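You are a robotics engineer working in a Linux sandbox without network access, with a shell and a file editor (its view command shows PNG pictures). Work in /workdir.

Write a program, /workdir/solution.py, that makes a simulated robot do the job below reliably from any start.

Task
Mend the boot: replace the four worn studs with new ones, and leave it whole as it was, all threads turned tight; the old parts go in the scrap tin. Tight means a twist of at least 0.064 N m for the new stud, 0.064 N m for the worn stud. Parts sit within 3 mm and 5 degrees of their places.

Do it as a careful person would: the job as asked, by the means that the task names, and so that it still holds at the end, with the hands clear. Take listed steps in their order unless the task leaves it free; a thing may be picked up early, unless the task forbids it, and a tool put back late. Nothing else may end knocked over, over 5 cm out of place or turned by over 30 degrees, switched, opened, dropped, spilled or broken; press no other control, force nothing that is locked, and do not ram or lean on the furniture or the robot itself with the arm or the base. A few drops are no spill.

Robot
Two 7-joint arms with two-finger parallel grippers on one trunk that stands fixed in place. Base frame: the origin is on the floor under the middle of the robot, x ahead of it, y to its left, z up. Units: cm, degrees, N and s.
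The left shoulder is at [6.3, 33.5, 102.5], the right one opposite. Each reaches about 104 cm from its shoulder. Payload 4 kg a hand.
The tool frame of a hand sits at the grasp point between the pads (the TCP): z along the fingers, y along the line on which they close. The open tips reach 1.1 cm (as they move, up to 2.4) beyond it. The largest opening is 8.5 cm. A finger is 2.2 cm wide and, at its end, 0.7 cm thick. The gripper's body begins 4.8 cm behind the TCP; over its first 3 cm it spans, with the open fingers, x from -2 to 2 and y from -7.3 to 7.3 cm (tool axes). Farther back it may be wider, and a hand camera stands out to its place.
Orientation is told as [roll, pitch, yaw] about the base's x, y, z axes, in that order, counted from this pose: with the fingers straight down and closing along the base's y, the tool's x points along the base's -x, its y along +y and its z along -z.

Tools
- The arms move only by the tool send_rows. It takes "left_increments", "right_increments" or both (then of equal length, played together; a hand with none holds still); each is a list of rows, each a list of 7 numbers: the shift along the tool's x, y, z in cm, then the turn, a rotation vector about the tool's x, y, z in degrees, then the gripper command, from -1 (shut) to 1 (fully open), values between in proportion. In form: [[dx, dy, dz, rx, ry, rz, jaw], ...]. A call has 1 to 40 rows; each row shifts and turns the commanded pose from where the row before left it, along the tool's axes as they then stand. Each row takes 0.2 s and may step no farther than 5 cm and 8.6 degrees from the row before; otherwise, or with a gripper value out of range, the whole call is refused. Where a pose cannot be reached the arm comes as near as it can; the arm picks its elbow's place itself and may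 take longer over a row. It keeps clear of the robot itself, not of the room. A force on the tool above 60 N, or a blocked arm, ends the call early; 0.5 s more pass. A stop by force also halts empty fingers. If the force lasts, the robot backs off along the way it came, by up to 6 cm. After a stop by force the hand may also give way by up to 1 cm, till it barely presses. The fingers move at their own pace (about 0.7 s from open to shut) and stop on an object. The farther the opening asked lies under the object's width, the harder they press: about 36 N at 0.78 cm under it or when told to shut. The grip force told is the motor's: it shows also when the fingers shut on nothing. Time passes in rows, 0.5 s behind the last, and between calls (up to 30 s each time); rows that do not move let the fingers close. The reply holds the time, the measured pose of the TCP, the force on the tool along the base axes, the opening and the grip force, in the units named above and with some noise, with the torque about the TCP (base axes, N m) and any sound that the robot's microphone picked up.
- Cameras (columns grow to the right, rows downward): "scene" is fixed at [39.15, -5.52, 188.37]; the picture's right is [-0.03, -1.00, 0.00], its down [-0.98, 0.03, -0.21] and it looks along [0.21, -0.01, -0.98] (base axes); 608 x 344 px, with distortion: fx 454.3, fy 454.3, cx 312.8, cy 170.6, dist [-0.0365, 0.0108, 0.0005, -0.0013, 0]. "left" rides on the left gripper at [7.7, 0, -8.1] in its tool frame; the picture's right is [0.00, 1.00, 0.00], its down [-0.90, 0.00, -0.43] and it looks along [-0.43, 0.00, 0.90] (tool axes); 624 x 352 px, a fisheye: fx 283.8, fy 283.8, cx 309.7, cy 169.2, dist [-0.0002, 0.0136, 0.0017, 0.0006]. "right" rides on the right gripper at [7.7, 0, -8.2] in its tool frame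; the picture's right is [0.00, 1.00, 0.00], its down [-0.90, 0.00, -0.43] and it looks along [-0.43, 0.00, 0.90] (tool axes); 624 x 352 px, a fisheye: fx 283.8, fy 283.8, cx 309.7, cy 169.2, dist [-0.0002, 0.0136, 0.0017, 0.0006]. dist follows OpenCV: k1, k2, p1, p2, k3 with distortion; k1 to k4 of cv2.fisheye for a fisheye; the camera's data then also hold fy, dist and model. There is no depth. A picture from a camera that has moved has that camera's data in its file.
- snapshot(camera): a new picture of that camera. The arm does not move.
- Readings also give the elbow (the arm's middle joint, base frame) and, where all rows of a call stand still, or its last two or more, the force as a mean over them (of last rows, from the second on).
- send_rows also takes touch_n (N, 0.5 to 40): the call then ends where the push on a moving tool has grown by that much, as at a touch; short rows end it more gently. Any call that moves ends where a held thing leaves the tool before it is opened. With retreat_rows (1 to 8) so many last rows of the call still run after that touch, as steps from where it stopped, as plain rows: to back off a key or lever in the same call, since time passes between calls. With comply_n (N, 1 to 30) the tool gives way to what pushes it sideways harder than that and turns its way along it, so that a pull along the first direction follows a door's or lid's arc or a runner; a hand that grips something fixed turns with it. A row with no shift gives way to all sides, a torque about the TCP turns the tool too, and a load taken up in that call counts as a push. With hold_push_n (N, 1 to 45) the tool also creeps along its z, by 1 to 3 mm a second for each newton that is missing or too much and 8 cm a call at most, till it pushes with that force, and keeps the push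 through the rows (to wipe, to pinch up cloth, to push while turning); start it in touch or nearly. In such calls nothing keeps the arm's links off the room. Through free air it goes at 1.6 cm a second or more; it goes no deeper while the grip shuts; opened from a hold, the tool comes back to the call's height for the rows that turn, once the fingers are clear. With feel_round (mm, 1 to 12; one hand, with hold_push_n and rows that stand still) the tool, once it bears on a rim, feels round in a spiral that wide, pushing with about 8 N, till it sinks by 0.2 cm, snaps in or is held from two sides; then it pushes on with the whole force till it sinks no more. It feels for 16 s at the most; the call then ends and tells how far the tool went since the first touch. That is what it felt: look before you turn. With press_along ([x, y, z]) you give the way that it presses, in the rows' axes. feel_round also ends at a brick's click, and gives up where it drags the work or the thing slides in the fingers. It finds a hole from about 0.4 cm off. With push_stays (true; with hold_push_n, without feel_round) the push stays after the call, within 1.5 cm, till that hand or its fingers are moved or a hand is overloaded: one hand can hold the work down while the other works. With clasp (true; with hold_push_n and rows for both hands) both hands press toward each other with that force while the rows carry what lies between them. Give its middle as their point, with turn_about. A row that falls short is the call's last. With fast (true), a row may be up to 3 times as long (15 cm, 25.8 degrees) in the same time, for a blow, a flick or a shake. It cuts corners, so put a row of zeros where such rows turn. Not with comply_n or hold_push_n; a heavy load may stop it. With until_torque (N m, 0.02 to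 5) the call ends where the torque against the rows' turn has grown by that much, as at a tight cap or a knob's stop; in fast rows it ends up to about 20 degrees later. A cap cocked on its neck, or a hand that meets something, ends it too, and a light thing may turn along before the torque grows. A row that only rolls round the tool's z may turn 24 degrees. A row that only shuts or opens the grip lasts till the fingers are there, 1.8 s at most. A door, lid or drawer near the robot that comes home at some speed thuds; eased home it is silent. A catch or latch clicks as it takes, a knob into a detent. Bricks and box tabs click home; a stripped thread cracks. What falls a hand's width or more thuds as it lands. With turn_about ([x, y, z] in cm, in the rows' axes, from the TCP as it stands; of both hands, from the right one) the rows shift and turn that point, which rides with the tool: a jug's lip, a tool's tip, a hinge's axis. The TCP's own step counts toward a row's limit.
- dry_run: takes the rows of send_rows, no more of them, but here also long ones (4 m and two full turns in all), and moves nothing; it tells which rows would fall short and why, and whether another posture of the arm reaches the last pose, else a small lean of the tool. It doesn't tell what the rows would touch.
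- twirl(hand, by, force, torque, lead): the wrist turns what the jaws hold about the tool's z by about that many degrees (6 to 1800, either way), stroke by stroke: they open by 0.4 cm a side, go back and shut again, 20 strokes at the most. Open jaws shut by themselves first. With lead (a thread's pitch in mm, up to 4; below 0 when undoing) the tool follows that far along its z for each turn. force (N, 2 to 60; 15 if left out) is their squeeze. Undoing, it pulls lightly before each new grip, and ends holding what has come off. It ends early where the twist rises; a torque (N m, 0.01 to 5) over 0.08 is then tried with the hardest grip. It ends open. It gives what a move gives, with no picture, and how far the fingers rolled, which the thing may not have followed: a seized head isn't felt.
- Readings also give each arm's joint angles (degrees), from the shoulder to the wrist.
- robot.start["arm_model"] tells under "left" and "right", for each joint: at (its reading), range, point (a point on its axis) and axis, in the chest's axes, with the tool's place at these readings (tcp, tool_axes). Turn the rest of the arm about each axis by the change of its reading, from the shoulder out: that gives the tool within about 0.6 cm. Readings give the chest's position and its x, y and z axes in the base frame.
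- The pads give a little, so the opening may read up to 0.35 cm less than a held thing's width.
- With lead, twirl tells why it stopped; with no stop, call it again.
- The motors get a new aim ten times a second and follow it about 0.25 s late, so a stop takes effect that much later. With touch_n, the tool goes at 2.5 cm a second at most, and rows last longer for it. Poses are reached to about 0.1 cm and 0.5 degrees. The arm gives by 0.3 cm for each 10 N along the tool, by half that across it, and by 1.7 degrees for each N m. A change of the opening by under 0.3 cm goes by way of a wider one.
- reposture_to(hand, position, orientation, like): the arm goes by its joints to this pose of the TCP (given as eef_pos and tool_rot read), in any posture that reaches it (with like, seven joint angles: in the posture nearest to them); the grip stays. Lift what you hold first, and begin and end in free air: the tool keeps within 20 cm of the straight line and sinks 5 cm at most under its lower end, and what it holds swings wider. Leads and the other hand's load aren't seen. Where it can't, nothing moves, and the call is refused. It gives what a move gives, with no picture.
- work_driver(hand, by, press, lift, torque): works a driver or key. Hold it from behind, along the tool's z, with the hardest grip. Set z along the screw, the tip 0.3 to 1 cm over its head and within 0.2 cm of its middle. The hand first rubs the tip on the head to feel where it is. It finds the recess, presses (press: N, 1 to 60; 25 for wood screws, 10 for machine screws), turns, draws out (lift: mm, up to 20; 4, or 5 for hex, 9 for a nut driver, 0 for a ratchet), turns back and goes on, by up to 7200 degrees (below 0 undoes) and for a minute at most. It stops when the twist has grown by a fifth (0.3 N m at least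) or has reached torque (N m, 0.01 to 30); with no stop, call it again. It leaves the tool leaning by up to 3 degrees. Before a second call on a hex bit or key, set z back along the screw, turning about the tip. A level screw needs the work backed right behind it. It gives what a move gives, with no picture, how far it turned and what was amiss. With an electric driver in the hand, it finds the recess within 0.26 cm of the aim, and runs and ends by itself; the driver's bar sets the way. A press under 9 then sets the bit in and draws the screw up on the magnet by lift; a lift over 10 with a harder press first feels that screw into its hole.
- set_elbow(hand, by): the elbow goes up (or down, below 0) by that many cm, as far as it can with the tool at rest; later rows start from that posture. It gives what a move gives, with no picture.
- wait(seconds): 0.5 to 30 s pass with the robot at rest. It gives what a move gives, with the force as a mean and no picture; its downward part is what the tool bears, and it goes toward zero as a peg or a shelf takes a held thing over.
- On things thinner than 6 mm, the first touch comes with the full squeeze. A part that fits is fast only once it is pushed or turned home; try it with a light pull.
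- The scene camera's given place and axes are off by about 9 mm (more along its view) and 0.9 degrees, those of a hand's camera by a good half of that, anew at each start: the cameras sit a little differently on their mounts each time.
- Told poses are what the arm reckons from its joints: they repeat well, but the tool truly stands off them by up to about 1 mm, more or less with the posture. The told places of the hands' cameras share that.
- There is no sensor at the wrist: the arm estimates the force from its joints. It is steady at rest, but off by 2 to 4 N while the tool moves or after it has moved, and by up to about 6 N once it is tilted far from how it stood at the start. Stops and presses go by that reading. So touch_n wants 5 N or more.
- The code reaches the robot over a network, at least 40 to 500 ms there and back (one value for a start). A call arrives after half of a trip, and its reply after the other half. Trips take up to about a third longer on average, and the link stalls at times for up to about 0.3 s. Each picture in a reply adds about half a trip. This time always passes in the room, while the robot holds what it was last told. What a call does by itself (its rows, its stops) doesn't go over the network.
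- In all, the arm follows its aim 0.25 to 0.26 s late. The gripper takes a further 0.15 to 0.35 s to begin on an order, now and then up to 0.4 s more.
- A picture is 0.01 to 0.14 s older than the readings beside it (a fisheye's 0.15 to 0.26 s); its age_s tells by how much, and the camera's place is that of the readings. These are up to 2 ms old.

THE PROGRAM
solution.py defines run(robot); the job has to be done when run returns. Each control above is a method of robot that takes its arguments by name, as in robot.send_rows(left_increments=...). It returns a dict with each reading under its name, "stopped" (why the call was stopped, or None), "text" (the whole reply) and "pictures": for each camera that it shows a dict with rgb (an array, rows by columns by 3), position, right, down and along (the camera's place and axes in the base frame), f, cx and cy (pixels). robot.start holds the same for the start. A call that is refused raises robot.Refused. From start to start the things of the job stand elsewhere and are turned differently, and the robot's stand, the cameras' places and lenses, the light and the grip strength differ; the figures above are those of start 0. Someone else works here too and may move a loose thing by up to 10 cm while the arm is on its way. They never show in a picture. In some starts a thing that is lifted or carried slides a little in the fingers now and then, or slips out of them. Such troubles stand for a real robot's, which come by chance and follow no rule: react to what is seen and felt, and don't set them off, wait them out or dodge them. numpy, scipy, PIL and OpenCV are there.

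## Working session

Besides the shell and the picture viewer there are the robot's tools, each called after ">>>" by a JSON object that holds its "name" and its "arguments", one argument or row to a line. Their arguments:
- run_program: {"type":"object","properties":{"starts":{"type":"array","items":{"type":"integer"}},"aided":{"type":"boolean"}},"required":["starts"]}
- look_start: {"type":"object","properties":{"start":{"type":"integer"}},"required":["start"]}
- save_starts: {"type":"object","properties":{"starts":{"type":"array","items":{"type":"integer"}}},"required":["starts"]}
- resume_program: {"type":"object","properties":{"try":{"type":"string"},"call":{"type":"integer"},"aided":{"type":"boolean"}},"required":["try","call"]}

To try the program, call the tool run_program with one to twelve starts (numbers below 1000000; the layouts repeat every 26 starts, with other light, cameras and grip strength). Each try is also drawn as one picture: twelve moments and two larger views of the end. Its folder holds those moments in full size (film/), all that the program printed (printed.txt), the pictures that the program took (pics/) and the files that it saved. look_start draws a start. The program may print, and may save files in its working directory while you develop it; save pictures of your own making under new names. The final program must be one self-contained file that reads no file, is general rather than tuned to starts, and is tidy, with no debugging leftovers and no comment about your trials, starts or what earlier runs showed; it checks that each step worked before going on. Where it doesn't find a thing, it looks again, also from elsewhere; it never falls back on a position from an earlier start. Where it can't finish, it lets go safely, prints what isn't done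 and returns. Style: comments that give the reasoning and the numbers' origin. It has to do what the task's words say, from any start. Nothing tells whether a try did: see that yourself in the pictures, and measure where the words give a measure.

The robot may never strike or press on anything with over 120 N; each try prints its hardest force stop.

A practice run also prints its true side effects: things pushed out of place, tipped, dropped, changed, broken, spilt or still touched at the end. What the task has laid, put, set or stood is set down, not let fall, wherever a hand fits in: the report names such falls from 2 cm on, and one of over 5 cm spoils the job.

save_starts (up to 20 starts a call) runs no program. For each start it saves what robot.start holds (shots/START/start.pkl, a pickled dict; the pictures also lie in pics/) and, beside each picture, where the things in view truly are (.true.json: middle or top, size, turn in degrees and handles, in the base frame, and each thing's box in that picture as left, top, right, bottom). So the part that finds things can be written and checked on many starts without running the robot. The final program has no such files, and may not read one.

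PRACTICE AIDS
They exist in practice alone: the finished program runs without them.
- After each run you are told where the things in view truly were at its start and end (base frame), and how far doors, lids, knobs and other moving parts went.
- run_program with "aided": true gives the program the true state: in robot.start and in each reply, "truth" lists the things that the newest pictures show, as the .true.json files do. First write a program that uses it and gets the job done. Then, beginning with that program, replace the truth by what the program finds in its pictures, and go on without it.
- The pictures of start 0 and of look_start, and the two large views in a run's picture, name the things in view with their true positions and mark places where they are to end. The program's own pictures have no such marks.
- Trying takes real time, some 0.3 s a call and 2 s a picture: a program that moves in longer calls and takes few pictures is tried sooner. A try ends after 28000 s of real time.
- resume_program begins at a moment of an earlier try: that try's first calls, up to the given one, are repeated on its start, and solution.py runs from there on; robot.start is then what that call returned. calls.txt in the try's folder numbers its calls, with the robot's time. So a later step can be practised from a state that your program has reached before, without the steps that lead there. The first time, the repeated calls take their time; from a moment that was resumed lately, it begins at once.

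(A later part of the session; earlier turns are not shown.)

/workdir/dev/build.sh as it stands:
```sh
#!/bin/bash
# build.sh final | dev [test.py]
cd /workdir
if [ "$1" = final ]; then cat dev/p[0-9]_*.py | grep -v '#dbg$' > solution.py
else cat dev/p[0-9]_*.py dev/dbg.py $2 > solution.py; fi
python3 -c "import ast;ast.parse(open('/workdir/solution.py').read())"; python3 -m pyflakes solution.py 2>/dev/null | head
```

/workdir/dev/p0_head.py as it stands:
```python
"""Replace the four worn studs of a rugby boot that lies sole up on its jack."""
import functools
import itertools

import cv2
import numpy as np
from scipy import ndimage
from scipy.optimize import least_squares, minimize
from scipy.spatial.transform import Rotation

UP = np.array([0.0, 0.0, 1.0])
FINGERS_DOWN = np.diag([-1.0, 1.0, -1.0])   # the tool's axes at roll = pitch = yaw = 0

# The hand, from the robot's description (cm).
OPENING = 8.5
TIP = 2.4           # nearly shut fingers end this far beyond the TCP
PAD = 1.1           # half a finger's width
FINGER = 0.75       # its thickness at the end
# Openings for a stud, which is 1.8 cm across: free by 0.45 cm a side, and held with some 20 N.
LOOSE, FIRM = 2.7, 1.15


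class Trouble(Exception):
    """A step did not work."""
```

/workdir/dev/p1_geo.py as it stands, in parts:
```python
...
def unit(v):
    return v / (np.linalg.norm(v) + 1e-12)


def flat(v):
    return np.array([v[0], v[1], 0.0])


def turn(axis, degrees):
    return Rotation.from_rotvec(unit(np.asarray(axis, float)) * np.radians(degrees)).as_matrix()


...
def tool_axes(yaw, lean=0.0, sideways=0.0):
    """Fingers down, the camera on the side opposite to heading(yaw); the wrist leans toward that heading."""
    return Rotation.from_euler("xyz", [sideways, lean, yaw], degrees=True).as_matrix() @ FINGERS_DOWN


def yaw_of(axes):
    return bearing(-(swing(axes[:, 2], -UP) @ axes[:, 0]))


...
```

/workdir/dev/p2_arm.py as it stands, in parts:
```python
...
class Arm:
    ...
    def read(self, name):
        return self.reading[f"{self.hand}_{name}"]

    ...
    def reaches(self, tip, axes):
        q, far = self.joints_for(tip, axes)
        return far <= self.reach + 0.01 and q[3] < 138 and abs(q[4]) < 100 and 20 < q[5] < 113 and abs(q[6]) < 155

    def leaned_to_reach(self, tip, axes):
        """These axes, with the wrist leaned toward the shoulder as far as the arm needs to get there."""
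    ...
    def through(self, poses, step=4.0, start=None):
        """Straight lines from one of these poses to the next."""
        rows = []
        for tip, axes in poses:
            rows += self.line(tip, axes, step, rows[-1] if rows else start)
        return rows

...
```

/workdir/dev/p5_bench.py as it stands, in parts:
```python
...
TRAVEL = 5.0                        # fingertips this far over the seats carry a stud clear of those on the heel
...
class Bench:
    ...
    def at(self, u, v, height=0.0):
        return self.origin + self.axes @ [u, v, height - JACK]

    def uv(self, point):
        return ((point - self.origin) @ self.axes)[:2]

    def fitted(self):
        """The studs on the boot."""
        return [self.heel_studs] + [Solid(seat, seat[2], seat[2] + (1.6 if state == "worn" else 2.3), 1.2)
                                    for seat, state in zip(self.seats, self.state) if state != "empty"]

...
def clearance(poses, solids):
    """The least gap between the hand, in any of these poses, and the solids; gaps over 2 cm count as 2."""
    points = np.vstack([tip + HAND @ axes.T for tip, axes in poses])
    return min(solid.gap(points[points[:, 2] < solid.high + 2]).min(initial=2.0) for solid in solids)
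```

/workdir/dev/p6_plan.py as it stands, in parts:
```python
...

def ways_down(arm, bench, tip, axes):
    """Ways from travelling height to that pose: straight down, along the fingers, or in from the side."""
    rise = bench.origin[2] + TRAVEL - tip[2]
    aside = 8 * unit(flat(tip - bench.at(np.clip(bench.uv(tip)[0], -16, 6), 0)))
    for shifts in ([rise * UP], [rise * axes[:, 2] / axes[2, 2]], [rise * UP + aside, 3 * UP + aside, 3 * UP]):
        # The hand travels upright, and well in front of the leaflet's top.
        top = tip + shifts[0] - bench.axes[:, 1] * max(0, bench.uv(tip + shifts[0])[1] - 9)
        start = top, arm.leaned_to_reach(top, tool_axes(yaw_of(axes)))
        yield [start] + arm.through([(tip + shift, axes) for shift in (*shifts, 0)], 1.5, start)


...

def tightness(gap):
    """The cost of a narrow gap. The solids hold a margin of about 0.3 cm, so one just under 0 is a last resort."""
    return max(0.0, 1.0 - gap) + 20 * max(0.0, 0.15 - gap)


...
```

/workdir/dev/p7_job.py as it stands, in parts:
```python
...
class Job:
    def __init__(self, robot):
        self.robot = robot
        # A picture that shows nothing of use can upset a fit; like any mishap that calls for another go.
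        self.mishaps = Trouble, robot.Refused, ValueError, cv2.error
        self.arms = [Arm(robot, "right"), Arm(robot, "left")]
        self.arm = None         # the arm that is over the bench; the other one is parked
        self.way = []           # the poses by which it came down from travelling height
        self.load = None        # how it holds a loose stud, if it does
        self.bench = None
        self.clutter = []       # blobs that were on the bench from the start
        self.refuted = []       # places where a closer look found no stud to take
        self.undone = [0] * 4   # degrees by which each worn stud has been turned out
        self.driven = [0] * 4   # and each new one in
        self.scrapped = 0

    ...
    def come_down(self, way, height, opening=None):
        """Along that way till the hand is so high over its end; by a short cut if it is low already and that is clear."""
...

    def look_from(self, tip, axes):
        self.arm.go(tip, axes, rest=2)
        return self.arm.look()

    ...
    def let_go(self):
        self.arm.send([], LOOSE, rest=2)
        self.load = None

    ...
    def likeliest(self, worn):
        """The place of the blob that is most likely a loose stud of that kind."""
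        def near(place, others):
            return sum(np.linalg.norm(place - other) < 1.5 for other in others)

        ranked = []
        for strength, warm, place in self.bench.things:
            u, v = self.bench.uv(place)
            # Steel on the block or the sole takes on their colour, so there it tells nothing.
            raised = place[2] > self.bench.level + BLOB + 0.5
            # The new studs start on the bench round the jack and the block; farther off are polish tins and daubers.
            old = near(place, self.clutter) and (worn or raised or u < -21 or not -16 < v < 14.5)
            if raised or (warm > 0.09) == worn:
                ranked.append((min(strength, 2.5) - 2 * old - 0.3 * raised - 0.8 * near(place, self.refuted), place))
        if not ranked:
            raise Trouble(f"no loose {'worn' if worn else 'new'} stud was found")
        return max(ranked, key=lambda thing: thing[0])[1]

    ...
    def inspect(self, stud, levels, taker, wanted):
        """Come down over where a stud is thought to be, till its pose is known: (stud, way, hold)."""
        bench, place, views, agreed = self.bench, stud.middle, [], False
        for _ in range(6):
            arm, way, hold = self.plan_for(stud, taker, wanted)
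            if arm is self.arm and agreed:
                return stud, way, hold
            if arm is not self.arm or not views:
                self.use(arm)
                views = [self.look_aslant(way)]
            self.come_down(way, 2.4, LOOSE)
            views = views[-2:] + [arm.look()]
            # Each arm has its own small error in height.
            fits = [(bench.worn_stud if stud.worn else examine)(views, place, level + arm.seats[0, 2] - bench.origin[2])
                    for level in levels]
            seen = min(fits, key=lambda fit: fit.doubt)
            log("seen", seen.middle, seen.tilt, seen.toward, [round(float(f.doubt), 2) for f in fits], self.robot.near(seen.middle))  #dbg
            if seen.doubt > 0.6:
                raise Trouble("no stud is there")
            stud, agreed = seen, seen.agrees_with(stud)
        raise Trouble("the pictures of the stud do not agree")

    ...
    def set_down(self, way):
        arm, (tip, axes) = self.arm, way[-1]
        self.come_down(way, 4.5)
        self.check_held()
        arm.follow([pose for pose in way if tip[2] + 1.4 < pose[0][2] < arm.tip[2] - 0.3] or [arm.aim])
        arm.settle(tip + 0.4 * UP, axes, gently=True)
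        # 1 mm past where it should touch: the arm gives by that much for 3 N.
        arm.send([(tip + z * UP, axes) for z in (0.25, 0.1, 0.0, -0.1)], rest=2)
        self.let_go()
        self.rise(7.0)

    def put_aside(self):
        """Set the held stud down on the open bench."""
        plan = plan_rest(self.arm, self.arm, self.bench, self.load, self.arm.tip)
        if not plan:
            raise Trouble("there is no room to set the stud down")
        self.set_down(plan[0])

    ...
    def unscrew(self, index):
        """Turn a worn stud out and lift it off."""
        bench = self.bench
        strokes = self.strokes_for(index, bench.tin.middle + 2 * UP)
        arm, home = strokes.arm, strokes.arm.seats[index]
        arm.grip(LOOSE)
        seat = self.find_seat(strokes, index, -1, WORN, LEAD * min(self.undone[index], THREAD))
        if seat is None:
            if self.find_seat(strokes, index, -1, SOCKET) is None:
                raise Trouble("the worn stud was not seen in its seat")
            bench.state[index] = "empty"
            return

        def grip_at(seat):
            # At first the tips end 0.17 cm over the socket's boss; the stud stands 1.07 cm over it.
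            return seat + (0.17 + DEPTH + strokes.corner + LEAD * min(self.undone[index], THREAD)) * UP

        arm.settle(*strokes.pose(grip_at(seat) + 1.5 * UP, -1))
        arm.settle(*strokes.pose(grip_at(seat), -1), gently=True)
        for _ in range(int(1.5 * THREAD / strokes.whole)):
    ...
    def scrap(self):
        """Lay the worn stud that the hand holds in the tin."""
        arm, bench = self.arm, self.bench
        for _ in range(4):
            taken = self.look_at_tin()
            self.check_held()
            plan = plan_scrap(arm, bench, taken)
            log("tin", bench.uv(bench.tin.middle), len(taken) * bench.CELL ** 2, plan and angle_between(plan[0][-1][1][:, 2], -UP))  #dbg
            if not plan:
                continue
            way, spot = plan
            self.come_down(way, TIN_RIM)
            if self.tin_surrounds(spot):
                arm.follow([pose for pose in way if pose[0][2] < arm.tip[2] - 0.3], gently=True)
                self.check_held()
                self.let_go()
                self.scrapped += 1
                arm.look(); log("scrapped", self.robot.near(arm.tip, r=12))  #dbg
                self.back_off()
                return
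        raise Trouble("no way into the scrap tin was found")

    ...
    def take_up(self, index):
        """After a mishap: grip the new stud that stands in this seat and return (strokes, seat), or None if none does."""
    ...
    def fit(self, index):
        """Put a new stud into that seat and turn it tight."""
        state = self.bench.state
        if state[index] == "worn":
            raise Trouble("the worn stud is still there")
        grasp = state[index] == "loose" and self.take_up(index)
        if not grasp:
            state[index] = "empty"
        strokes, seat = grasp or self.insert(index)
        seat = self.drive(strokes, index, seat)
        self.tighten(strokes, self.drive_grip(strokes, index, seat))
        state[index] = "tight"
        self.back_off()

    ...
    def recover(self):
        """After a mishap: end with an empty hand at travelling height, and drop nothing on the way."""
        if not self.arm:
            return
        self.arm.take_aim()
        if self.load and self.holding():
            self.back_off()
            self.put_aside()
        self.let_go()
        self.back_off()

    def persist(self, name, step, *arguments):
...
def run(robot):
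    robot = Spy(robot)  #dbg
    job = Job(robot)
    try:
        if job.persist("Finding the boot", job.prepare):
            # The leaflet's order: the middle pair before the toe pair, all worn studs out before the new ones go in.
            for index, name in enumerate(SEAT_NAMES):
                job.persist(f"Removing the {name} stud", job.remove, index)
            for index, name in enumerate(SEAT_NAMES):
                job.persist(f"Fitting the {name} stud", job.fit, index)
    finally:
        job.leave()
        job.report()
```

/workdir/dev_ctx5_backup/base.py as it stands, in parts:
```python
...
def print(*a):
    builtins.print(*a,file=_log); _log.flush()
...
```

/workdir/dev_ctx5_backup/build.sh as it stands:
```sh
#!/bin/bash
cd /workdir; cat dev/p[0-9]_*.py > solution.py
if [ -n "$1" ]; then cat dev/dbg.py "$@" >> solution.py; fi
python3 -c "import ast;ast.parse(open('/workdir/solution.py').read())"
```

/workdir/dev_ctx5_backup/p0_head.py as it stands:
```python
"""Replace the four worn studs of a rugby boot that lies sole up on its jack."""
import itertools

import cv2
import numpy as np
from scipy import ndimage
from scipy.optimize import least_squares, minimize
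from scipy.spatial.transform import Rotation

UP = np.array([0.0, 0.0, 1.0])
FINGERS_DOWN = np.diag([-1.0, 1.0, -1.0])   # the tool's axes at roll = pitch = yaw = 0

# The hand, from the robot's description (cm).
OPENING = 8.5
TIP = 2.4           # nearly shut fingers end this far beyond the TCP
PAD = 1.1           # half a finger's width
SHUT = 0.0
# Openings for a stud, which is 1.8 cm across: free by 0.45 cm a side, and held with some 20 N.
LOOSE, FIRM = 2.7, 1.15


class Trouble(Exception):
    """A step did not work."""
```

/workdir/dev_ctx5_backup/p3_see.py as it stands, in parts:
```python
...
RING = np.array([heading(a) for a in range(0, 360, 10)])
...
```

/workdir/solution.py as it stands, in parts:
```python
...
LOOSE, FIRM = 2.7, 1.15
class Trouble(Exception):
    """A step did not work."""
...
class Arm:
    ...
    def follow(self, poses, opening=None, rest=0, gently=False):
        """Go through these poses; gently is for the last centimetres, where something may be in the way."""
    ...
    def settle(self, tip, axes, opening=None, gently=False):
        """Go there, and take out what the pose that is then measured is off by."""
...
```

```bash
cd /workdir; python3 - <<'E'
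p='/workdir/dev/p6_plan.py'; s=open(p).read()
old=s[s.index('def ways_down('):s.index('def tightness(')]
new='''def way_through(arm, bench, poses):
    """A way in steps of 1.5 cm through these poses, the first of which is at travelling height."""
    tip, axes = poses[0]
    # The hand travels upright, and well in front of the leaflet's top.
    top = tip - bench.axes[:, 1] * max(0, bench.uv(tip)[1] - 9)
    start = top, arm.leaned_to_reach(top, tool_axes(yaw_of(axes)))
    return [start] + arm.through(poses, 1.5, start)


def plain_ways(arm, bench, tip, axes):
    """Ways from travelling height to that pose: straight down, along the fingers, or in from the side."""
    rise = bench.origin[2] + TRAVEL - tip[2]
    aside = 8 * unit(flat(tip - bench.at(np.clip(bench.uv(tip)[0], -16, 6), 0)))
    for shifts in ([rise * UP], [rise * axes[:, 2] / axes[2, 2]], [rise * UP + aside, 3 * UP + aside, 3 * UP]):
        yield way_through(arm, bench, [(tip + shift, axes) for shift in (*shifts, 0)])


def winding_way(arm, bench, solids, tip, axes):
    """A way into a tight corner, found from its end upward: each step is the one that leaves most room."""
    poses = [(tip, axes)]
    while tip[2] < bench.origin[2] + TRAVEL - 0.5:
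        # Round the stud the fingers can only move in the plane of the pads.
        low = len(poses) < 4
        shifts = [k * flat(axes[:, 0]) for k in (0, -0.5, 0.5, -1, 1)] if low else [0 * UP, *RING[::4]]
        turns = [np.eye(3)] + [turn(axis, 3) for axis in (*RING[::9], UP, -UP) if not low]
        steps = [(tip + 0.8 * UP + shift, spin @ axes) for shift in shifts for spin in turns[:1]]
        for spins in (turns[:1], turns):
            steps = [(at, arm.leaned_to_reach(at, spin @ axes)) for at, _ in steps for spin in spins]
            steps = [max(steps, key=lambda pose: round(min(clearance([pose], solids), 1.0), 2) - 9 * (not arm.reaches(*pose)))]
        tip, axes = steps[0]
        poses.append((tip, axes))
    return way_through(arm, bench, poses[::-1])


def best_way(arm, bench, solids, options, least_gap=-0.25):
    """Of options (cost, poses, note), the one that is best with its clearance counted in: (way, note), or None.

    The way leads to the option's first pose; any others are poses that the hand will need there next.
    An option is only looked into further while, by all that is known of it so far, it is the best one.
    """
    def room(poses):
        return clearance(poses, solids) if all(arm.reaches(*pose) for pose in poses) else -np.inf

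    order, windings = itertools.count(), 12
    queue = sorted((cost, next(order), "pose", np.inf, (cost, poses, note)) for cost, poses, note in options)
    while queue:
        _, _, stage, there, (cost, poses, note) = heapq.heappop(queue)
        if stage == "done":
            return poses, note
        found = []
        if stage == "pose":
            found.append((0.0, "plain", room(poses), poses))
        elif stage == "plain":
            found.append((1.0, "winding", there, poses))
            for way in plain_ways(arm, bench, *poses[0]):
                gap = min(there, room(way))
                # A way that is about as wide as its end is taken at once.
                found.append((-0.1, "done", gap, way))
                if gap > there - 0.1:
                    break
        elif windings:
            windings -= 1
            way = winding_way(arm, bench, solids, *poses[0])
            found.append((0.9, "done", min(there, room(way)), way))
        for extra, stage, gap, poses in found:
            if gap >= least_gap:
                heapq.heappush(queue, (cost + extra + tightness(gap), next(order), stage, gap, (cost, poses, note)))
    return None


'''
s=s.replace(old,new)
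s=s.replace('''        steps = [(tip + 0.8 * UP + shift, spin @ axes) for shift in shifts for spin in turns[:1]]
        for spins in (turns[:1], turns):
            steps = [(at, arm.leaned_to_reach(at, spin @ axes)) for at, _ in steps for spin in spins]
            steps = [max(steps, key=lambda pose: round(min(clearance([pose], solids), 1.0), 2) - 9 * (not arm.reaches(*pose)))]
        tip, axes = steps[0]
        poses.append((tip, axes))
''','''        tip = roomiest((tip + 0.8 * UP + shift, axes) for shift in shifts)[0]
        tip, axes = roomiest((tip, spin @ axes) for spin in turns)
        poses.append((tip, axes))
''')
s=s.replace('''    poses = [(tip, axes)]
    while tip[2] <''','''    def roomiest(steps):
        steps = [(at, arm.leaned_to_reach(at, turned)) for at, turned in steps]
        return max(steps, key=lambda pose: round(min(clearance([pose], solids), 1.0), 2) - 9 * (not arm.reaches(*pose)))

    poses = [(tip, axes)]
    while tip[2] <''')
open(p,'w').write(s)
p='/workdir/dev/p0_head.py'; s=open(p).read(); s=s.replace("import itertools","import heapq\nimport itertools"); open(p,'w').write(s)
E
sed -i "s/\/{clearance(p\[0\],B.obstacles(st)):.1f}\" if p else 'NONE')/\/{clearance(p[0],B.obstacles(st)):.1f}#{len(p[0])}\" if p else 'NONE')/" dev/t_plan.py
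(python3 dev/t_plan.py '013_*' > /tmp/a.txt 2>&1 &  python3 dev/t_plan.py '014_*' > /tmp/b.txt 2>&1; wait); cat /tmp/a.txt /tmp/b.txt | cut -d']' -f1,4-
```

```text
 1 ['0000', '4---'] (26,-5)r-0,0/0.4#16 0s (10,4)r-33,0/0.5#22>[36 -3] 3s
 2 ['0300', '0-4-'] (9,-8)r-18,0/0.9#19>[33 -3] 2s (12,5)r18,0/0.3#19>[33 -3] 2s
 5 ['0000', '0000'] (-10,-10)r-9,0/1.0#17>[42 -3] 1s (10,4)r-30,0/0.7#21>[42 -3] 3s
 7 ['----', '0000'] (3,11)l-6,0/0.9#17>[33 -3] 1s (-9,-10)l-42,-4/0.3#21>[33 -3] 11s
11 ['0400', '0000'] (24,10)l24,0/1.2#16>[ 18 -12] 0s (19,9)l15,0/1.4#16>[ 18 -12] 1s (10,10)l54,0/0.3#31>[ 18 -12] 2s
15 ['0000', '043-']
18 ['----', '0000'] (5,11)l-0,0/0.4#17 0s (3,-10)l-12,0/1.1#17>[30 -9] 1s (-0,11)l-6,0/1.0#17>[30 -6] 0s
21 ['0300', '0-4-'] (-6,-11)r-6,0/1.1#16>[42 -3] 1s
23 ['0400', '0000'] (27,0)l18,0/0.5#17>[  6 -12] 1s (16,11)l18,0/1.4#17>[  6 -12] 1s (-2,10)r54,0/0.1#33>[ -3 -12] 38s
24 ['----', '0000'] (4,12)l-0,0/0.4#17 0s (13,5)l15,0/0.4#17>[ 21 -12] 3s (31,5)l6,0/2.0#16>[ 21 -12] 0s
12 ['0000', '3---']
19 ['0000', '044-'] (11,-8)r-15,0/1.1#17>[42 -3] 2s
 0 ['0000', '0002'] (3,11)r33,0/0.8#22>[39 -3] 2s
 3 ['0000', '----'] (11,8)r-18,0/1.1#19>[39 -3] 1s (2,11)r6,-8/-0.2#30>[39 -3] 21s
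 8 ['0000', '4---'] (15,11)r3,0/2.0#17>[33 -3] 0s (10,6)r-33,0/1.1#22>[33 -3] 2s
10 ['0000', '0002'] (12,-5)r-6,-12/0.2#17>[33 -3] 22s (9,7)r-24,0/0.7#18>[33 -3] 2s
13 ['0000', '0000'] (1,9)r-12,-8/0.3#18>[39 -3] 14s
25 ['0000', '0000'] (-12,-10)r-12,0/1.3#17>[33 -3] 1s
```

```bash
cd /workdir; python3 - <<'E'
p='/workdir/dev/p6_plan.py'; s=open(p).read()
s=s.replace('''        if stage == "pose":
            found.append((0.0, "plain", room(poses), poses))
''','''        if stage == "pose":
            gap = room(poses)
            if gap >= least_gap:
                found.append((0.0, "plain", min(gap, forearm_clearance(arm, *poses[0], solids)), poses))
''')
open(p,'w').write(s)
p='/workdir/dev/p5_bench.py'; s=open(p).read()
s+='''

def forearm_clearance(arm, tip, axes, solids):
    """The same for the forearm, 11 cm thick, at its lowest: on the line from the wrist to the shoulder."""
    wrist = tip - arm.hand_length * axes[:, 2]
    points = wrist + np.outer(np.arange(0, 30, 3), unit(arm.shoulder - wrist))
    return min(solid.gap(points).min() for solid in solids) - 5.5
'''
open(p,'w').write(s)
p='/workdir/dev/p7_job.py'; s=open(p).read()
s=s.replace('''    def look_from(self, tip, axes):''','''    def creep_down(self, height):
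        """On along the way, gently, till the hand is so high over its end."""
        lower = [pose for pose in self.way if self.way[-1][0][2] + height - 0.01 <= pose[0][2] < self.arm.tip[2] - 0.3]
        if lower:
            self.arm.follow(lower, gently=True)

    def look_from(self, tip, axes):''')
s=s.replace('''        self.come_down(way, 2.4, LOOSE)
        for pose in way[-2:]:
            self.arm.settle(*pose, gently=True)
''','''        self.come_down(way, 2.4, LOOSE)
        self.creep_down(0.3)
        for pose in way[-2:]:
            self.arm.settle(*pose, gently=True)
''')
s=s.replace('''        arm.follow([pose for pose in way if tip[2] + 1.4 < pose[0][2] < arm.tip[2] - 0.3] or [arm.aim])
''','''        self.creep_down(0.7)
''')
s=s.replace('''                arm.follow([pose for pose in way if pose[0][2] < arm.tip[2] - 0.3], gently=True)
''','''                self.creep_down(0.0)
''')
s=s.replace('''        self.undone = [0] * 4 ''','''        self.astray = False     # whether a stud has got away
        self.undone = [0] * 4 ''')
s=s.replace('''                ranked.append((min(strength, 2.5) - 2 * old - 0.3 * raised - 0.8 * near(place, self.refuted), place))
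''','''                # Only a stud that got away can be up there, and then it may be in the way.
                bonus = raised * (1 if self.astray else -1)
                ranked.append((min(strength, 2.5) + bonus - 3 * old - 1.5 * near(place, self.refuted), place))
''')
s=s.replace('''            if seen.doubt > 0.6:
                raise Trouble("no stud is there")
''','''            if seen.doubt > 0.6 or any(solid.gap(seen.middle) < 0 for solid in bench.fitted()):
                raise Trouble("no loose stud is there")
''')
s=s.replace('''            self.put_aside()
        self.let_go()
''','''            self.put_aside()
        self.astray |= bool(self.load)
        self.let_go()
''')
s=s.replace('''        grasp = state[index] == "loose" and self.take_up(index)
        if not grasp:
            state[index] = "empty"
''','''        grasp = state[index] == "loose" and self.take_up(index)
        if state[index] == "loose" and not grasp:
            state[index], self.astray = "empty", True
''')
s=s.replace('''                raise Trouble("the worn stud was not seen in its seat")
            bench.state[index] = "empty"
''','''                raise Trouble("the worn stud was not seen in its seat")
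            bench.state[index], self.astray = "empty", True
''')
s=s.replace('''            # The leaflet's order: the middle pair before the toe pair, all worn studs out before the new ones go in.
''','''            # The low worn studs all go first, which leaves room for the fingers. The leaflet has the middle pair before the toe pair.
''')
open(p,'w').write(s)
E
(python3 dev/t_plan.py '013_start49' '013_start37' '013_start33' > /tmp/a.txt 2>&1 &  python3 dev/t_plan.py '014_start55' '014_start52' > /tmp/b.txt 2>&1; wait); cat /tmp/a.txt /tmp/b.txt | cut -d']' -f1,4-; dev/build.sh dev; python3 - <<'E'
import ast,builtins
src=open('/workdir/solution.py').read(); t=ast.parse(src)
defs={n.name for n in ast.walk(t) if isinstance(n,(ast.FunctionDef,ast.ClassDef))}|{n.id for n in ast.walk(t) if isinstance(n,ast.Name) and isinstance(n.ctx,ast.Store)}|{a.arg for n in ast.walk(t) if isinstance(n,ast.arguments) for a in n.args+[x for x in (n.vararg,n.kwarg) if x]}|{(a.asname or a.name) for n in ast.walk(t) if isinstance(n,(ast.Import,ast.ImportFrom)) for a in n.names}|{n.name for n in ast.walk(t) if isinstance(n,ast.ExceptHandler)}
print({n.id for n in ast.walk(t) if isinstance(n,ast.Name) and n.id not in defs and not hasattr(builtins,n.id)})
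E
grep -n 'step=' dev/p7_job.py dev/p6_plan.py
```

```text
 7 ['----', '0000'] (3,11)l-6,0/0.9#17>[33 -3] 1s (-9,-10)l-42,-4/0.3#21>[33 -3] 11s
11 ['0400', '0000'] (24,10)l24,0/1.2#16>[ 18 -12] 0s (19,9)l15,0/1.4#16>[ 18 -12] 0s (10,10)l54,0/0.3#31>[ 18 -12] 2s
23 ['0400', '0000'] (27,0)l18,0/0.5#17>[  6 -12] 1s (16,11)l18,0/1.4#17>[  6 -12] 1s (-2,10)r54,0/0.1#33>[ -3 -12] 38s
 0 ['0000', '0002'] (3,11)r33,0/0.8#22>[39 -3] 2s
 3 ['0000', '----'] (11,8)r-18,0/1.1#19>[39 -3] 1s (2,11)r6,-8/-0.2#30>[39 -3] 20s
set()
```

>>> {"name": "run_program", "arguments": {
  "starts": [29,75,88,54,63,59,30,32,35,40,42,43],
  "aided": true
}}

```text
start 29: the program ran to its end; ended at 2055 s after 806 calls; force stops 0; side effects: none; picture: runs/015_start29/film.png
truly, at the start (base frame, cm): new stud middle [61.0, -46.9, 76.3], turned -86.0 degrees; new stud middle [77.7, -18.1, 76.3], turned 47.0 degrees; new stud middle [77.7, -35.3, 76.3], turned 62.0 degrees; new stud middle [74.7, -26.6, 76.3], turned 111.0 degrees; new stud middle [65.0, 0.0, 91.4], turned -90.0 degrees; new stud middle [69.0, 0.0, 91.4], turned -90.0 degrees; worn stud middle [64.2, -13.1, 91.0], turned -90.0 degrees; worn stud middle [69.8, -13.1, 91.0], turned -90.0 degrees; worn stud middle [64.3, -18.7, 91.0], turned -90.0 degrees; worn stud middle [69.3, -18.7, 91.0], turned -90.0 degrees; scrap tin top [64.8, 14.3, 75.4], turned -90.0 degrees
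truly, at the end (base frame, cm): new stud middle [64.1, -18.7, 91.5], turned 45.0 degrees; new stud middle [64.1, -13.1, 91.4], turned 94.0 degrees; new stud middle [69.7, -13.2, 91.4], turned 70.0 degrees; new stud middle [69.1, -18.8, 91.5], turned 120.0 degrees; new stud middle [65.1, 0.0, 91.4], turned -91.0 degrees; new stud middle [69.1, -0.1, 91.4], turned -91.0 degrees; worn stud middle [62.6, 14.2, 76.2], turned 138.0 degrees; worn stud middle [64.5, 11.8, 76.2], turned -165.0 degrees; worn stud middle [67.1, 14.0, 76.2], turned 158.0 degrees; worn stud middle [64.8, 16.5, 76.2], turned -168.0 degrees
Fitting the near middle stud: the right hand did not get there (stopped in row 9 (right hand): the held thing left the tool; the commanded pose is now the measured one)
Done: four new studs are tight, four worn ones in the tin.

start 75: the program ran to its end; ended at 1692 s after 646 calls; force stops 0; side effects: none; picture: runs/015_start75/film.png
truly, at the start (base frame, cm): new stud middle [62.0, -22.5, 76.3], turned -15.0 degrees; new stud middle [52.2, -10.1, 76.3], turned -84.0 degrees; new stud middle [72.7, -12.1, 76.3], turned -122.0 degrees; new stud middle [60.0, 20.0, 91.4], turned -90.0 degrees; new stud middle [64.0, 20.0, 91.4], turned -90.0 degrees; worn stud middle [59.2, 6.9, 91.0], turned -90.0 degrees; worn stud middle [64.8, 6.9, 91.0], turned -90.0 degrees; worn stud middle [59.3, 1.3, 91.0], turned -90.0 degrees; worn stud middle [64.3, 1.3, 91.0], turned -90.0 degrees; scrap tin top [57.9, 32.6, 75.4], turned -88.0 degrees; rugby boot middle [61.9, 9.2, 85.9], turned -90.0 degrees
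truly, at the end (base frame, cm): new stud middle [64.1, 1.3, 91.5], turned 137.0 degrees; new stud middle [64.8, 6.9, 91.4], turned 124.0 degrees; new stud middle [59.2, 7.1, 91.5], turned -45.0 degrees; new stud middle [59.1, 1.5, 91.5], turned 165.0 degrees; new stud middle [60.4, 20.2, 91.4], turned -92.0 degrees; new stud middle [64.4, 20.0, 91.4], turned -92.0 degrees; worn stud middle [55.5, 32.6, 76.2], turned 167.0 degrees; worn stud middle [60.4, 35.1, 76.2], turned 169.0 degrees; worn stud middle [58.0, 29.9, 76.2], turned 147.0 degrees; worn stud middle [58.1, 32.6, 76.2], turned 172.0 degrees; scrap tin top [57.9, 32.6, 75.4], turned -88.0 degrees
Done: four new studs are tight, four worn ones in the tin.

start 88: the program ran to its end; ended at 2269 s after 891 calls; force stops 0; side effects: none; picture: runs/015_start88/film.png
truly, at the start (base frame, cm): new stud middle [68.7, -10.2, 76.3], turned -39.0 degrees; new stud middle [70.2, -14.2, 76.3], turned 121.0 degrees; new stud middle [57.2, -13.0, 76.3], turned 153.0 degrees; new stud middle [48.6, -13.7, 76.3], turned 164.0 degrees; new stud middle [60.0, 15.0, 91.4], turned -90.0 degrees; new stud middle [64.0, 15.0, 91.4], turned -90.0 degrees; worn stud middle [59.2, 1.9, 91.0], turned -90.0 degrees; worn stud middle [64.8, 1.9, 91.0], turned -90.0 degrees; worn stud middle [59.3, -3.7, 91.0], turned -90.0 degrees; worn stud middle [64.3, -3.7, 91.0], turned -90.0 degrees; scrap tin top [61.1, 27.6, 75.4], turned -87.0 degrees; rugby boot middle [61.9, 4.2, 85.9], turned -90.0 degrees; stud block middle [60.5, -20.0, 75.9], turned -90.0 degrees; iron boot jack middle [62.0, 6.0, 82.0], turned -90.0 degrees
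truly, at the end (base frame, cm): new stud middle [59.1, -3.7, 91.5], turned 155.0 degrees; new stud middle [64.8, 1.8, 91.4], turned -6.0 degrees; new stud middle [64.1, -3.8, 91.5], turned 59.0 degrees
Fitting the near middle stud: there is no stud between the fingers
Done: four new studs are tight, four worn ones in the tin.

start 54: the program ran to its end; ended at 2352 s after 1006 calls; force stops 0; side effects: none; picture: runs/015_start54/film.png
truly, at the start (base frame, cm): new stud middle [58.9, -15.3, 76.3], turned -168.0 degrees; new stud middle [56.9, -33.9, 76.3], turned 76.0 degrees; new stud middle [53.6, -24.3, 76.3], turned 104.0 degrees; new stud middle [72.1, -18.1, 76.3], turned -59.0 degrees; new stud middle [65.0, 10.0, 91.4], turned -90.0 degrees; new stud middle [69.0, 10.0, 91.4], turned -90.0 degrees; worn stud middle [64.2, -3.1, 91.0], turned -90.0 degrees; worn stud middle [69.8, -3.1, 91.0], turned -90.0 degrees; worn stud middle [64.3, -8.7, 91.0], turned -90.0 degrees; worn stud middle [69.3, -8.7, 91.0], turned -90.0 degrees; scrap tin top [67.7, 23.0, 75.4], turned -91.0 degrees; rugby boot middle [66.9, -0.8, 85.9], turned -90.0 degrees; stud block middle [65.5, -25.0, 75.9], turned -90.0 degrees
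truly, at the end (base frame, cm): new stud middle [64.1, -2.9, 91.5], turned 61.0 degrees; new stud middle [69.0, -8.7, 91.5], turned 136.0 degrees; new stud middle [64.0, -8.5, 91.5], turned -28.0 degrees; new stud middle [69.7, -3.1, 91.4], turned -60.0 degrees; new stud middle [65.4, 10.2, 91.4], turned -90.0 degrees; new stud middle [69.4, 10.0, 91.4], turned -89.0 degrees; worn stud middle [70.4, 22.6, 76.2], turned 160.0 degrees; worn stud middle [67.6, 24.8, 76.2], turned -97.0 degrees; worn stud middle [64.9, 20.4, 76.2], turned 114.0 degrees; worn stud middle [63.1, 21.9, 76.2], turned 90.0 degrees; scrap tin top [67.8, 22.7, 75.4], turned -91.0 degrees
Fitting the far toe stud: there is no stud between the fingers
Done: four new studs are tight, four worn ones in the tin.

start 63: the program ran to its end; ended at 5934 s after 2897 calls; force stops 0; side effects: none; picture: runs/015_start63/film.png
truly, at the start (base frame, cm): new stud middle [71.3, -20.6, 76.3], turned 6.0 degrees; new stud middle [70.5, -15.1, 76.3], turned -43.0 degrees; new stud middle [71.6, -5.7, 76.3], turned -68.0 degrees; new stud middle [51.4, -7.3, 76.3], turned 120.0 degrees; new stud middle [60.0, 20.0, 91.4], turned -90.0 degrees; new stud middle [64.0, 20.0, 91.4], turned -90.0 degrees; worn stud middle [59.2, 6.9, 91.0], turned -90.0 degrees; worn stud middle [64.8, 6.9, 91.0], turned -90.0 degrees; worn stud middle [59.3, 1.3, 91.0], turned -90.0 degrees; worn stud middle [64.3, 1.3, 91.0], turned -90.0 degrees; scrap tin top [64.0, 33.7, 75.4], turned -88.0 degrees; rugby boot middle [61.9, 9.2, 85.9], turned -90.0 degrees; stud block middle [60.5, -15.0, 75.9], turned -90.0 degrees; iron boot jack middle [62.0, 11.0, 82.0], turned -90.0 degrees
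truly, at the end (base frame, cm): new stud middle [64.7, 6.7, 91.4], turned 177.0 degrees; new stud middle [59.1, 6.8, 91.4], turned -176.0 degrees; new stud middle [71.6, -5.7, 76.3], turned -68.0 degrees; new stud middle [59.1, 1.2, 91.5], turned 8.0 degrees; new stud middle [60.3, 19.9, 91.4], turned -91.0 degrees; new stud middle [64.3, 19.8, 91.4], turned -91.0 degrees; worn stud middle [61.6, 33.8, 76.2], turned 171.0 degrees; worn stud middle [66.6, 33.8, 76.2], turned 169.0 degrees; worn stud middle [64.2, 36.3, 76.2], turned -180.0 degrees; worn stud middle [64.1, 31.4, 76.2], turned 128.0 degrees; scrap tin top [64.0, 33.7, 75.4], turned -88.0 degrees
Fitting the far toe stud: no loose new stud could be taken
Fitting the far toe stud: no loose new stud could be taken
Fitting the far toe stud: no loose new stud could be taken
Fitting the far toe stud: no loose new stud could be taken
Fitting the far toe stud: no loose new stud could be taken
Fitting the far toe stud: no loose new stud could be taken
Not done: the far toe seat has no stud.

start 59: the program ran to its end; ended at 113 s after 49 calls; force stops 0; side effects: none; picture: runs/015_start59/film.png
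truly, at the start (base frame, cm): new stud middle [61.0, 44.4, 76.3], turned 14.0 degrees; new stud middle [45.2, 27.4, 76.3], turned -143.0 degrees; new stud middle [50.8, 52.4, 76.3], turned -82.0 degrees; new stud middle [27.6, 45.8, 76.3], turned -170.0 degrees; new stud middle [28.3, 56.6, 91.4], turned -45.0 degrees; new stud middle [31.1, 59.4, 91.4], turned -45.0 degrees; worn stud middle [37.0, 46.8, 91.0], turned -45.0 degrees; worn stud middle [40.9, 50.7, 91.0], turned -45.0 degrees; worn stud middle [41.0, 42.9, 91.0], turned -45.0 degrees; worn stud middle [44.5, 46.4, 91.0], turned -45.0 degrees; scrap tin top [18.4, 65.2, 75.4], turned -49.0 degrees; rugby boot middle [37.3, 50.3, 85.9], turned -45.0 degrees; iron boot jack middle [36.0, 51.6, 82.0], turned -45.0 degrees
truly, at the end (base frame, cm): new stud middle [61.0, 44.4, 76.3], turned 14.0 degrees; new stud middle [45.2, 27.4, 76.3], turned -143.0 degrees; new stud middle [50.8, 52.4, 76.3], turned -82.0 degrees; new stud middle [27.6, 45.8, 76.3], turned -170.0 degrees; new stud middle [28.3, 56.6, 91.4], turned -45.0 degrees; new stud middle [31.1, 59.4, 91.4], turned -45.0 degrees; worn stud middle [37.0, 46.8, 91.0], turned -45.0 degrees; worn stud middle [40.9, 50.7, 91.0], turned -45.0 degrees; worn stud middle [41.0, 42.9, 91.0], turned -45.0 degrees; worn stud middle [44.5, 46.4, 91.0], turned -45.0 degrees; rugby boot middle [37.3, 50.3, 85.9], turned -45.0 degrees; iron boot jack middle [36.0, 51.6, 82.0], turned -45.0 degrees; stud block middle [53.4, 32.2, 75.9], turned -45.0 degrees
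Finding the boot: the right hand did not get there (out of reach)
Finding the boot: the right hand did not get there (out of reach)
Finding the boot: the right hand did not get there (out of reach)
Finding the boot: the right hand did not get there (out of reach)
Finding the boot: the right hand did not get there (out of reach)
Finding the boot: the right hand did not get there (out of reach)
Not done: no stud has been changed.

start 30: the program ran to its end; ended at 5472 s after 2448 calls; force stops 0; side effects: none; picture: runs/015_start30/film.png
truly, at the start (base frame, cm): new stud middle [54.9, -7.0, 76.3], turned -117.0 degrees; new stud middle [56.3, -37.0, 76.3], turned 41.0 degrees; new stud middle [57.1, -32.6, 76.3], turned 110.0 degrees; new stud middle [75.6, -38.6, 76.3], turned 61.0 degrees; new stud middle [65.0, 0.0, 91.4], turned -90.0 degrees; new stud middle [69.0, 0.0, 91.4], turned -90.0 degrees; worn stud middle [64.2, -13.1, 91.0], turned -90.0 degrees; worn stud middle [69.8, -13.1, 91.0], turned -90.0 degrees; worn stud middle [64.3, -18.7, 91.0], turned -90.0 degrees; worn stud middle [69.3, -18.7, 91.0], turned -90.0 degrees; scrap tin top [67.3, 14.2, 75.4], turned -90.0 degrees; rugby boot middle [66.9, -10.8, 85.9], turned -90.0 degrees; scrap tin middle [67.3, 14.2, 76.4], turned -90.0 degrees; iron boot jack middle [67.0, -9.0, 82.0], turned -90.0 degrees
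truly, at the end (base frame, cm): new stud middle [65.0, -22.2, 90.7], turned -2.0 degrees; new stud middle [64.3, -18.7, 91.5], turned 169.0 degrees; new stud middle [69.9, -13.2, 91.4], turned -22.0 degrees; new stud middle [64.3, -13.1, 91.4], turned -67.0 degrees; new stud middle [65.4, 0.0, 91.4], turned -91.0 degrees; new stud middle [69.4, -0.1, 91.4], turned -91.0 degrees; worn stud middle [67.2, 13.7, 76.2], turned 156.0 degrees; worn stud middle [64.8, 16.4, 76.2], turned 165.0 degrees; worn stud middle [64.7, 12.1, 76.2], turned -162.0 degrees; worn stud middle [69.7, 16.5, 76.2], turned 165.0 degrees; scrap tin top [67.3, 14.2, 75.4], turned -90.0 degrees
Fitting the near toe stud: there is no stud between the fingers
Fitting the far toe stud: no loose new stud could be taken
Fitting the far toe stud: no loose new stud could be taken
Fitting the far toe stud: the left hand did not get there (out of reach)
Fitting the far toe stud: no loose new stud could be taken
Fitting the far toe stud: no loose new stud could be taken
Fitting the far toe stud: no loose new stud could be taken
Not done: the far toe seat has no stud.

start 32: the program ran to its end; ended at 1747 s after 694 calls; force stops 0; side effects: none; picture: runs/015_start32/film.png
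truly, at the start (base frame, cm): new stud middle [67.3, -36.5, 76.3], turned 48.0 degrees; new stud middle [70.3, -31.2, 76.3], turned -72.0 degrees; new stud middle [50.0, -20.1, 76.3], turned -96.0 degrees; new stud middle [73.6, -19.0, 76.3], turned 40.0 degrees; new stud middle [60.0, 10.0, 91.4], turned -90.0 degrees; new stud middle [64.0, 10.0, 91.4], turned -90.0 degrees; worn stud middle [59.2, -3.1, 91.0], turned -90.0 degrees; worn stud middle [64.8, -3.1, 91.0], turned -90.0 degrees; worn stud middle [59.3, -8.7, 91.0], turned -90.0 degrees; worn stud middle [64.3, -8.7, 91.0], turned -90.0 degrees; scrap tin top [60.5, 24.2, 75.4], turned -89.0 degrees; rugby boot middle [61.9, -0.8, 85.9], turned -90.0 degrees; iron boot jack middle [62.0, 1.0, 82.0], turned -90.0 degrees; scrap tin middle [60.5, 24.2, 76.4], turned -89.0 degrees
truly, at the end (base frame, cm): new stud middle [59.2, -8.5, 91.5], turned -70.0 degrees; new stud middle [64.2, -8.6, 91.5], turned 166.0 degrees; worn stud middle [63.2, 24.2, 76.2], turned 158.0 degrees; worn stud middle [60.8, 26.7, 76.2], turned 161.0 degrees; scrap tin top [60.5, 24.2, 75.4], turned -89.0 degrees
Done: four new studs are tight, four worn ones in the tin.

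start 35: the program ran to its end; ended at 1467 s after 678 calls; force stops 0; side effects: none; picture: runs/015_start35/film.png
truly, at the start (base frame, cm): new stud middle [50.2, -28.9, 76.3], turned -171.0 degrees; new stud middle [52.6, -21.9, 76.3], turned -2.0 degrees; new stud middle [69.0, -34.8, 76.3], turned 154.0 degrees; new stud middle [51.2, -35.4, 76.3], turned -81.0 degrees; new stud middle [60.0, 5.0, 91.4], turned -90.0 degrees; new stud middle [64.0, 5.0, 91.4], turned -90.0 degrees; worn stud middle [59.2, -8.1, 91.0], turned -90.0 degrees; worn stud middle [64.8, -8.1, 91.0], turned -90.0 degrees; worn stud middle [59.3, -13.7, 91.0], turned -90.0 degrees; worn stud middle [64.3, -13.7, 91.0], turned -90.0 degrees; scrap tin top [57.9, 18.6, 75.4], turned -84.0 degrees; rugby boot middle [61.9, -5.8, 85.9], turned -90.0 degrees; stud block middle [60.5, -30.0, 75.9], turned -90.0 degrees
truly, at the end (base frame, cm): new stud middle [64.1, -13.7, 91.5], turned 60.0 degrees; new stud middle [59.2, -7.9, 91.5], turned -104.0 degrees; new stud middle [64.8, -8.1, 91.4], turned 30.0 degrees; new stud middle [59.1, -13.5, 91.5], turned 155.0 degrees; new stud middle [60.4, 5.1, 91.4], turned -92.0 degrees; new stud middle [64.4, 5.0, 91.4], turned -92.0 degrees; worn stud middle [55.4, 18.4, 76.2], turned 146.0 degrees; worn stud middle [58.2, 16.0, 76.2], turned -167.0 degrees; worn stud middle [57.8, 21.2, 76.2], turned -166.0 degrees; worn stud middle [60.4, 18.7, 76.2], turned 167.0 degrees; scrap tin top [57.9, 18.6, 75.4], turned -84.0 degrees
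Fitting the far middle stud: the right hand did not get there (stopped in row 8 (right hand): the held thing left the tool; the commanded pose is now the measured one)
Done: four new studs are tight, four worn ones in the tin.

start 40: the program ran to its end; ended at 1591 s after 609 calls; force stops 0; side effects: none; picture: runs/015_start40/film.png
truly, at the start (base frame, cm): new stud middle [56.4, -38.3, 76.3], turned -93.0 degrees; new stud middle [48.2, -41.2, 76.3], turned 62.0 degrees; new stud middle [58.0, -42.6, 76.3], turned 75.0 degrees; new stud middle [69.4, -21.6, 76.3], turned -71.0 degrees; new stud middle [55.0, 5.0, 91.4], turned -90.0 degrees; new stud middle [59.0, 5.0, 91.4], turned -90.0 degrees; worn stud middle [54.2, -8.1, 91.0], turned -90.0 degrees; worn stud middle [59.8, -8.1, 91.0], turned -90.0 degrees; worn stud middle [54.3, -13.7, 91.0], turned -90.0 degrees; worn stud middle [59.3, -13.7, 91.0], turned -90.0 degrees; scrap tin top [52.5, 19.1, 75.4], turned -91.0 degrees; rugby boot middle [56.9, -5.8, 85.9], turned -90.0 degrees; iron boot jack middle [57.0, -4.0, 82.0], turned -90.0 degrees; stud block middle [55.5, -30.0, 75.9], turned -90.0 degrees; scrap tin middle [52.5, 19.1, 76.4], turned -91.0 degrees
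truly, at the end (base frame, cm): new stud middle [59.3, -13.8, 91.5], turned -165.0 degrees; new stud middle [54.3, -13.7, 91.5], turned -56.0 degrees; new stud middle [59.9, -8.2, 91.4], turned -43.0 degrees; new stud middle [54.3, -8.1, 91.4], turned 158.0 degrees; new stud middle [55.3, 5.0, 91.4], turned -91.0 degrees; new stud middle [59.3, 4.9, 91.4], turned -91.0 degrees; worn stud middle [52.8, 22.9, 76.2], turned -179.0 degrees; worn stud middle [50.1, 16.5, 76.2], turned 171.0 degrees; worn stud middle [50.1, 21.5, 76.2], turned 174.0 degrees; worn stud middle [55.2, 16.4, 76.2], turned 168.0 degrees
Done: four new studs are tight, four worn ones in the tin.

start 42: the program ran to its end; ended at 1563 s after 674 calls; force stops 0; side effects: none; picture: runs/015_start42/film.png
truly, at the start (base frame, cm): new stud middle [67.5, -32.2, 76.3], turned 30.0 degrees; new stud middle [49.6, -0.5, 76.3], turned -55.0 degrees; new stud middle [58.4, -33.2, 76.3], turned -30.0 degrees; new stud middle [71.4, -26.0, 76.3], turned -28.0 degrees; new stud middle [60.0, 10.0, 91.4], turned -90.0 degrees; new stud middle [64.0, 10.0, 91.4], turned -90.0 degrees; worn stud middle [59.2, -3.1, 91.0], turned -90.0 degrees; worn stud middle [64.8, -3.1, 91.0], turned -90.0 degrees; worn stud middle [59.3, -8.7, 91.0], turned -90.0 degrees; worn stud middle [64.3, -8.7, 91.0], turned -90.0 degrees; scrap tin top [65.3, 22.6, 75.4], turned -87.0 degrees; rugby boot middle [61.9, -0.8, 85.9], turned -90.0 degrees; iron boot jack middle [62.0, 1.0, 82.0], turned -90.0 degrees; scrap tin middle [65.3, 22.6, 76.4], turned -87.0 degrees; stud block middle [60.5, -25.0, 75.9], turned -90.0 degrees
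truly, at the end (base frame, cm): new stud middle [59.3, -8.6, 91.5], turned -71.0 degrees; new stud middle [64.9, -3.2, 91.4], turned 44.0 degrees; new stud middle [64.3, -8.7, 91.5], turned -88.0 degrees; new stud middle [59.3, -3.0, 91.5], turned 165.0 degrees; new stud middle [60.4, 10.1, 91.4], turned -91.0 degrees; new stud middle [64.4, 10.0, 91.4], turned -91.0 degrees; worn stud middle [62.9, 22.4, 76.2], turned 155.0 degrees
Done: four new studs are tight, four worn ones in the tin.

start 43: the program ran to its end; ended at 1370 s after 594 calls; force stops 0; side effects: none; picture: runs/015_start43/film.png
truly, at the start (base frame, cm): new stud middle [74.5, -24.0, 76.3], turned 9.0 degrees; new stud middle [54.8, -28.3, 76.3], turned -14.0 degrees; new stud middle [54.2, -14.8, 76.3], turned 94.0 degrees; new stud middle [74.8, -33.0, 76.3], turned -55.0 degrees; new stud middle [65.0, 5.0, 91.4], turned -90.0 degrees; new stud middle [69.0, 5.0, 91.4], turned -90.0 degrees; worn stud middle [64.2, -8.1, 91.0], turned -90.0 degrees; worn stud middle [69.8, -8.1, 91.0], turned -90.0 degrees; worn stud middle [64.3, -13.7, 91.0], turned -90.0 degrees; worn stud middle [69.3, -13.7, 91.0], turned -90.0 degrees; scrap tin top [68.3, 17.8, 75.4], turned -97.0 degrees; rugby boot middle [66.9, -5.8, 85.9], turned -90.0 degrees; iron boot jack middle [67.0, -4.0, 82.0], turned -90.0 degrees; scrap tin middle [68.3, 17.8, 76.4], turned -97.0 degrees
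truly, at the end (base frame, cm): new stud middle [64.2, -7.9, 91.5], turned -117.0 degrees; new stud middle [69.1, -13.7, 91.5], turned -176.0 degrees; new stud middle [64.1, -13.5, 91.5], turned -97.0 degrees; new stud middle [69.8, -8.1, 91.4], turned 174.0 degrees; new stud middle [65.4, 5.2, 91.4], turned -92.0 degrees; new stud middle [69.4, 5.0, 91.4], turned -92.0 degrees; worn stud middle [65.8, 17.8, 76.2], turned 133.0 degrees; worn stud middle [68.4, 20.3, 76.2], turned 169.0 degrees; worn stud middle [69.1, 18.1, 76.2], turned 97.0 degrees; worn stud middle [70.8, 18.9, 76.3], turned 121.0 degrees
Done: four new studs are tight, four worn ones in the tin.
```

```bash
cd /workdir
grep -v '^#' runs/015_start59/log.txt | head -4 | cut -c1-200; grep -B4 -m1 TROUBLE runs/015_start59/log.txt | cut -c1-200; echo == 63;  grep -v '^#' runs/015_start63/log.txt | awk '/^twirled 40/{n++} n>=3' | head -14 | cut -c1-230
```

```text
TROUBLE Finding the boot Trouble('the right hand did not get there (out of reach)') ('follow<go<look_from<calibrate<prepare', 27.8, 7)
TROUBLE Finding the boot Trouble('the right hand did not get there (out of reach)') ('follow<go<look_from<calibrate<prepare', 43.9, 15)
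TROUBLE Finding the boot Trouble('the right hand did not get there (out of reach)') ('follow<go<look_from<calibrate<prepare', 59.2, 23)
TROUBLE Finding the boot Trouble('the right hand did not get there (out of reach)') ('follow<go<look_from<calibrate<prepare', 74.6, 31)
#2 18.1 repos l   [32.02, 40.97, 112.91] [0.0, 0.3, 87.0] F [1.4, 0.3, 0.1] Tz 0.1 w 8.51 0.1 [-14, -5, 3, 96, 0, 89, 110] 
#4 20.6 send_ l 9  [38.07, 46.1, 108.08] [-0.5, -0.3, 142.3] F [0.2, 0.0, 1.9] Tz 0.07 w 8.51 0.0 [-17, 4, 5, 95, 0, 79, 60] 
#6 22.9 send_ l 7  [31.96, 40.99, 112.94] [0.0, 0.0, 86.9] F [1.4, 1.0, 1.5] Tz 0.0 w 8.51 0.1 [-13, -5, 3, 96, 0, 89, 109] 
#7 27.8 send_ r 24  [35.89, 37.15, 100.45] [24.5, -5.9, -9.0] F [-1.8, -1.6, 1.2] Tz -0.2 w 8.51 0.1 [56, 52, -32, 43, 29, 64, 93] ['right hand out of reach, approached as far as the arm can: row 21 (
TROUBLE Finding the boot Trouble('the right hand did not get there (out of reach)') ('follow<go<look_from<calibrate<prepare', 27.8, 7)
== 63
twirled 40  rolled: 27.0 strokes: 2 stopped: the grip shut on nothing [('new ', [64.9, 7.0, 91.4], 177.0, 0)] [([62.1, 9.4, 85.9], -91.0, 0)]
slipped [('new ', [64.8, 6.9, 91.4], 176.0, 0)] [([62.0, 9.3, 85.9], -92.0, 0)]
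twirled 40  rolled: 2.0 strokes: 2 stopped: the twist at the wrist rose to the torque asked for [('new ', [64.8, 6.9, 91.4], 177.0, 0)] [([62.0, 9.3, 85.9], -92.0, 0)]
survey 8 2.4/0.01@10,10 2.2/0.02@11,-11 0.6/0.01@7,-3 0.5/0.02@1,-8 0.5/0.01@39,-16 0.5/0.02@-19,-17 0.5/0.02@-4,-17 0.5/0.02@-21,-4 0.5/0.01@34,-17 True True True
seen [51.524, -7.383, 76.098] 0.0 0.0 [0.26] [('new ', [51.4, -7.3, 76.3], 120.0, 0)]
pick right [11.385, -10.529] 0.0 0 0.3 0.0 True 0.75
seat 2 [-0.162, 0.186, 0.0] [([62.0, 9.3, 85.9], -92.0, 0)]
held [-0.237, 0.098] 0.199 [-0.044, 0.087, 8.934] 0.181 true [-0.16, 0.04, 0.05, 1] 1.76
placed [0.006, 0.0, 0.703] [-2.0, -0.5, 4.4] [('new ', [59.4, 1.4, 92.0], -67.0, 1)] [([62.0, 9.3, 85.9], -92.0, 0)]
turned 240 [('new ', [59.2, 1.6, 91.9], 54.0, 0)] [([62.0, 9.4, 85.9], -92.0, 0)]
turned 480 [('new ', [59.3, 1.3, 91.8], 174.0, 0)] [([62.1, 9.2, 85.9], -91.0, 0)]
turned 1920 [('new ', [59.4, 1.3, 91.5], 176.0, 0)] [([62.1, 9.2, 85.9], -91.0, 0)]
twirled 600  rolled: 151.0 strokes: 3 stopped: the twist at the wrist rose to the torque asked for [('new ', [59.3, 1.2, 91.5], 7.0, 0)] [([62.0, 9.1, 85.9], -90.0, 0)]
slipped [('new ', [59.1, 1.2, 91.5], 5.0, 0)] [([62.0, 9.0, 85.9], -92.0, 0)]
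```

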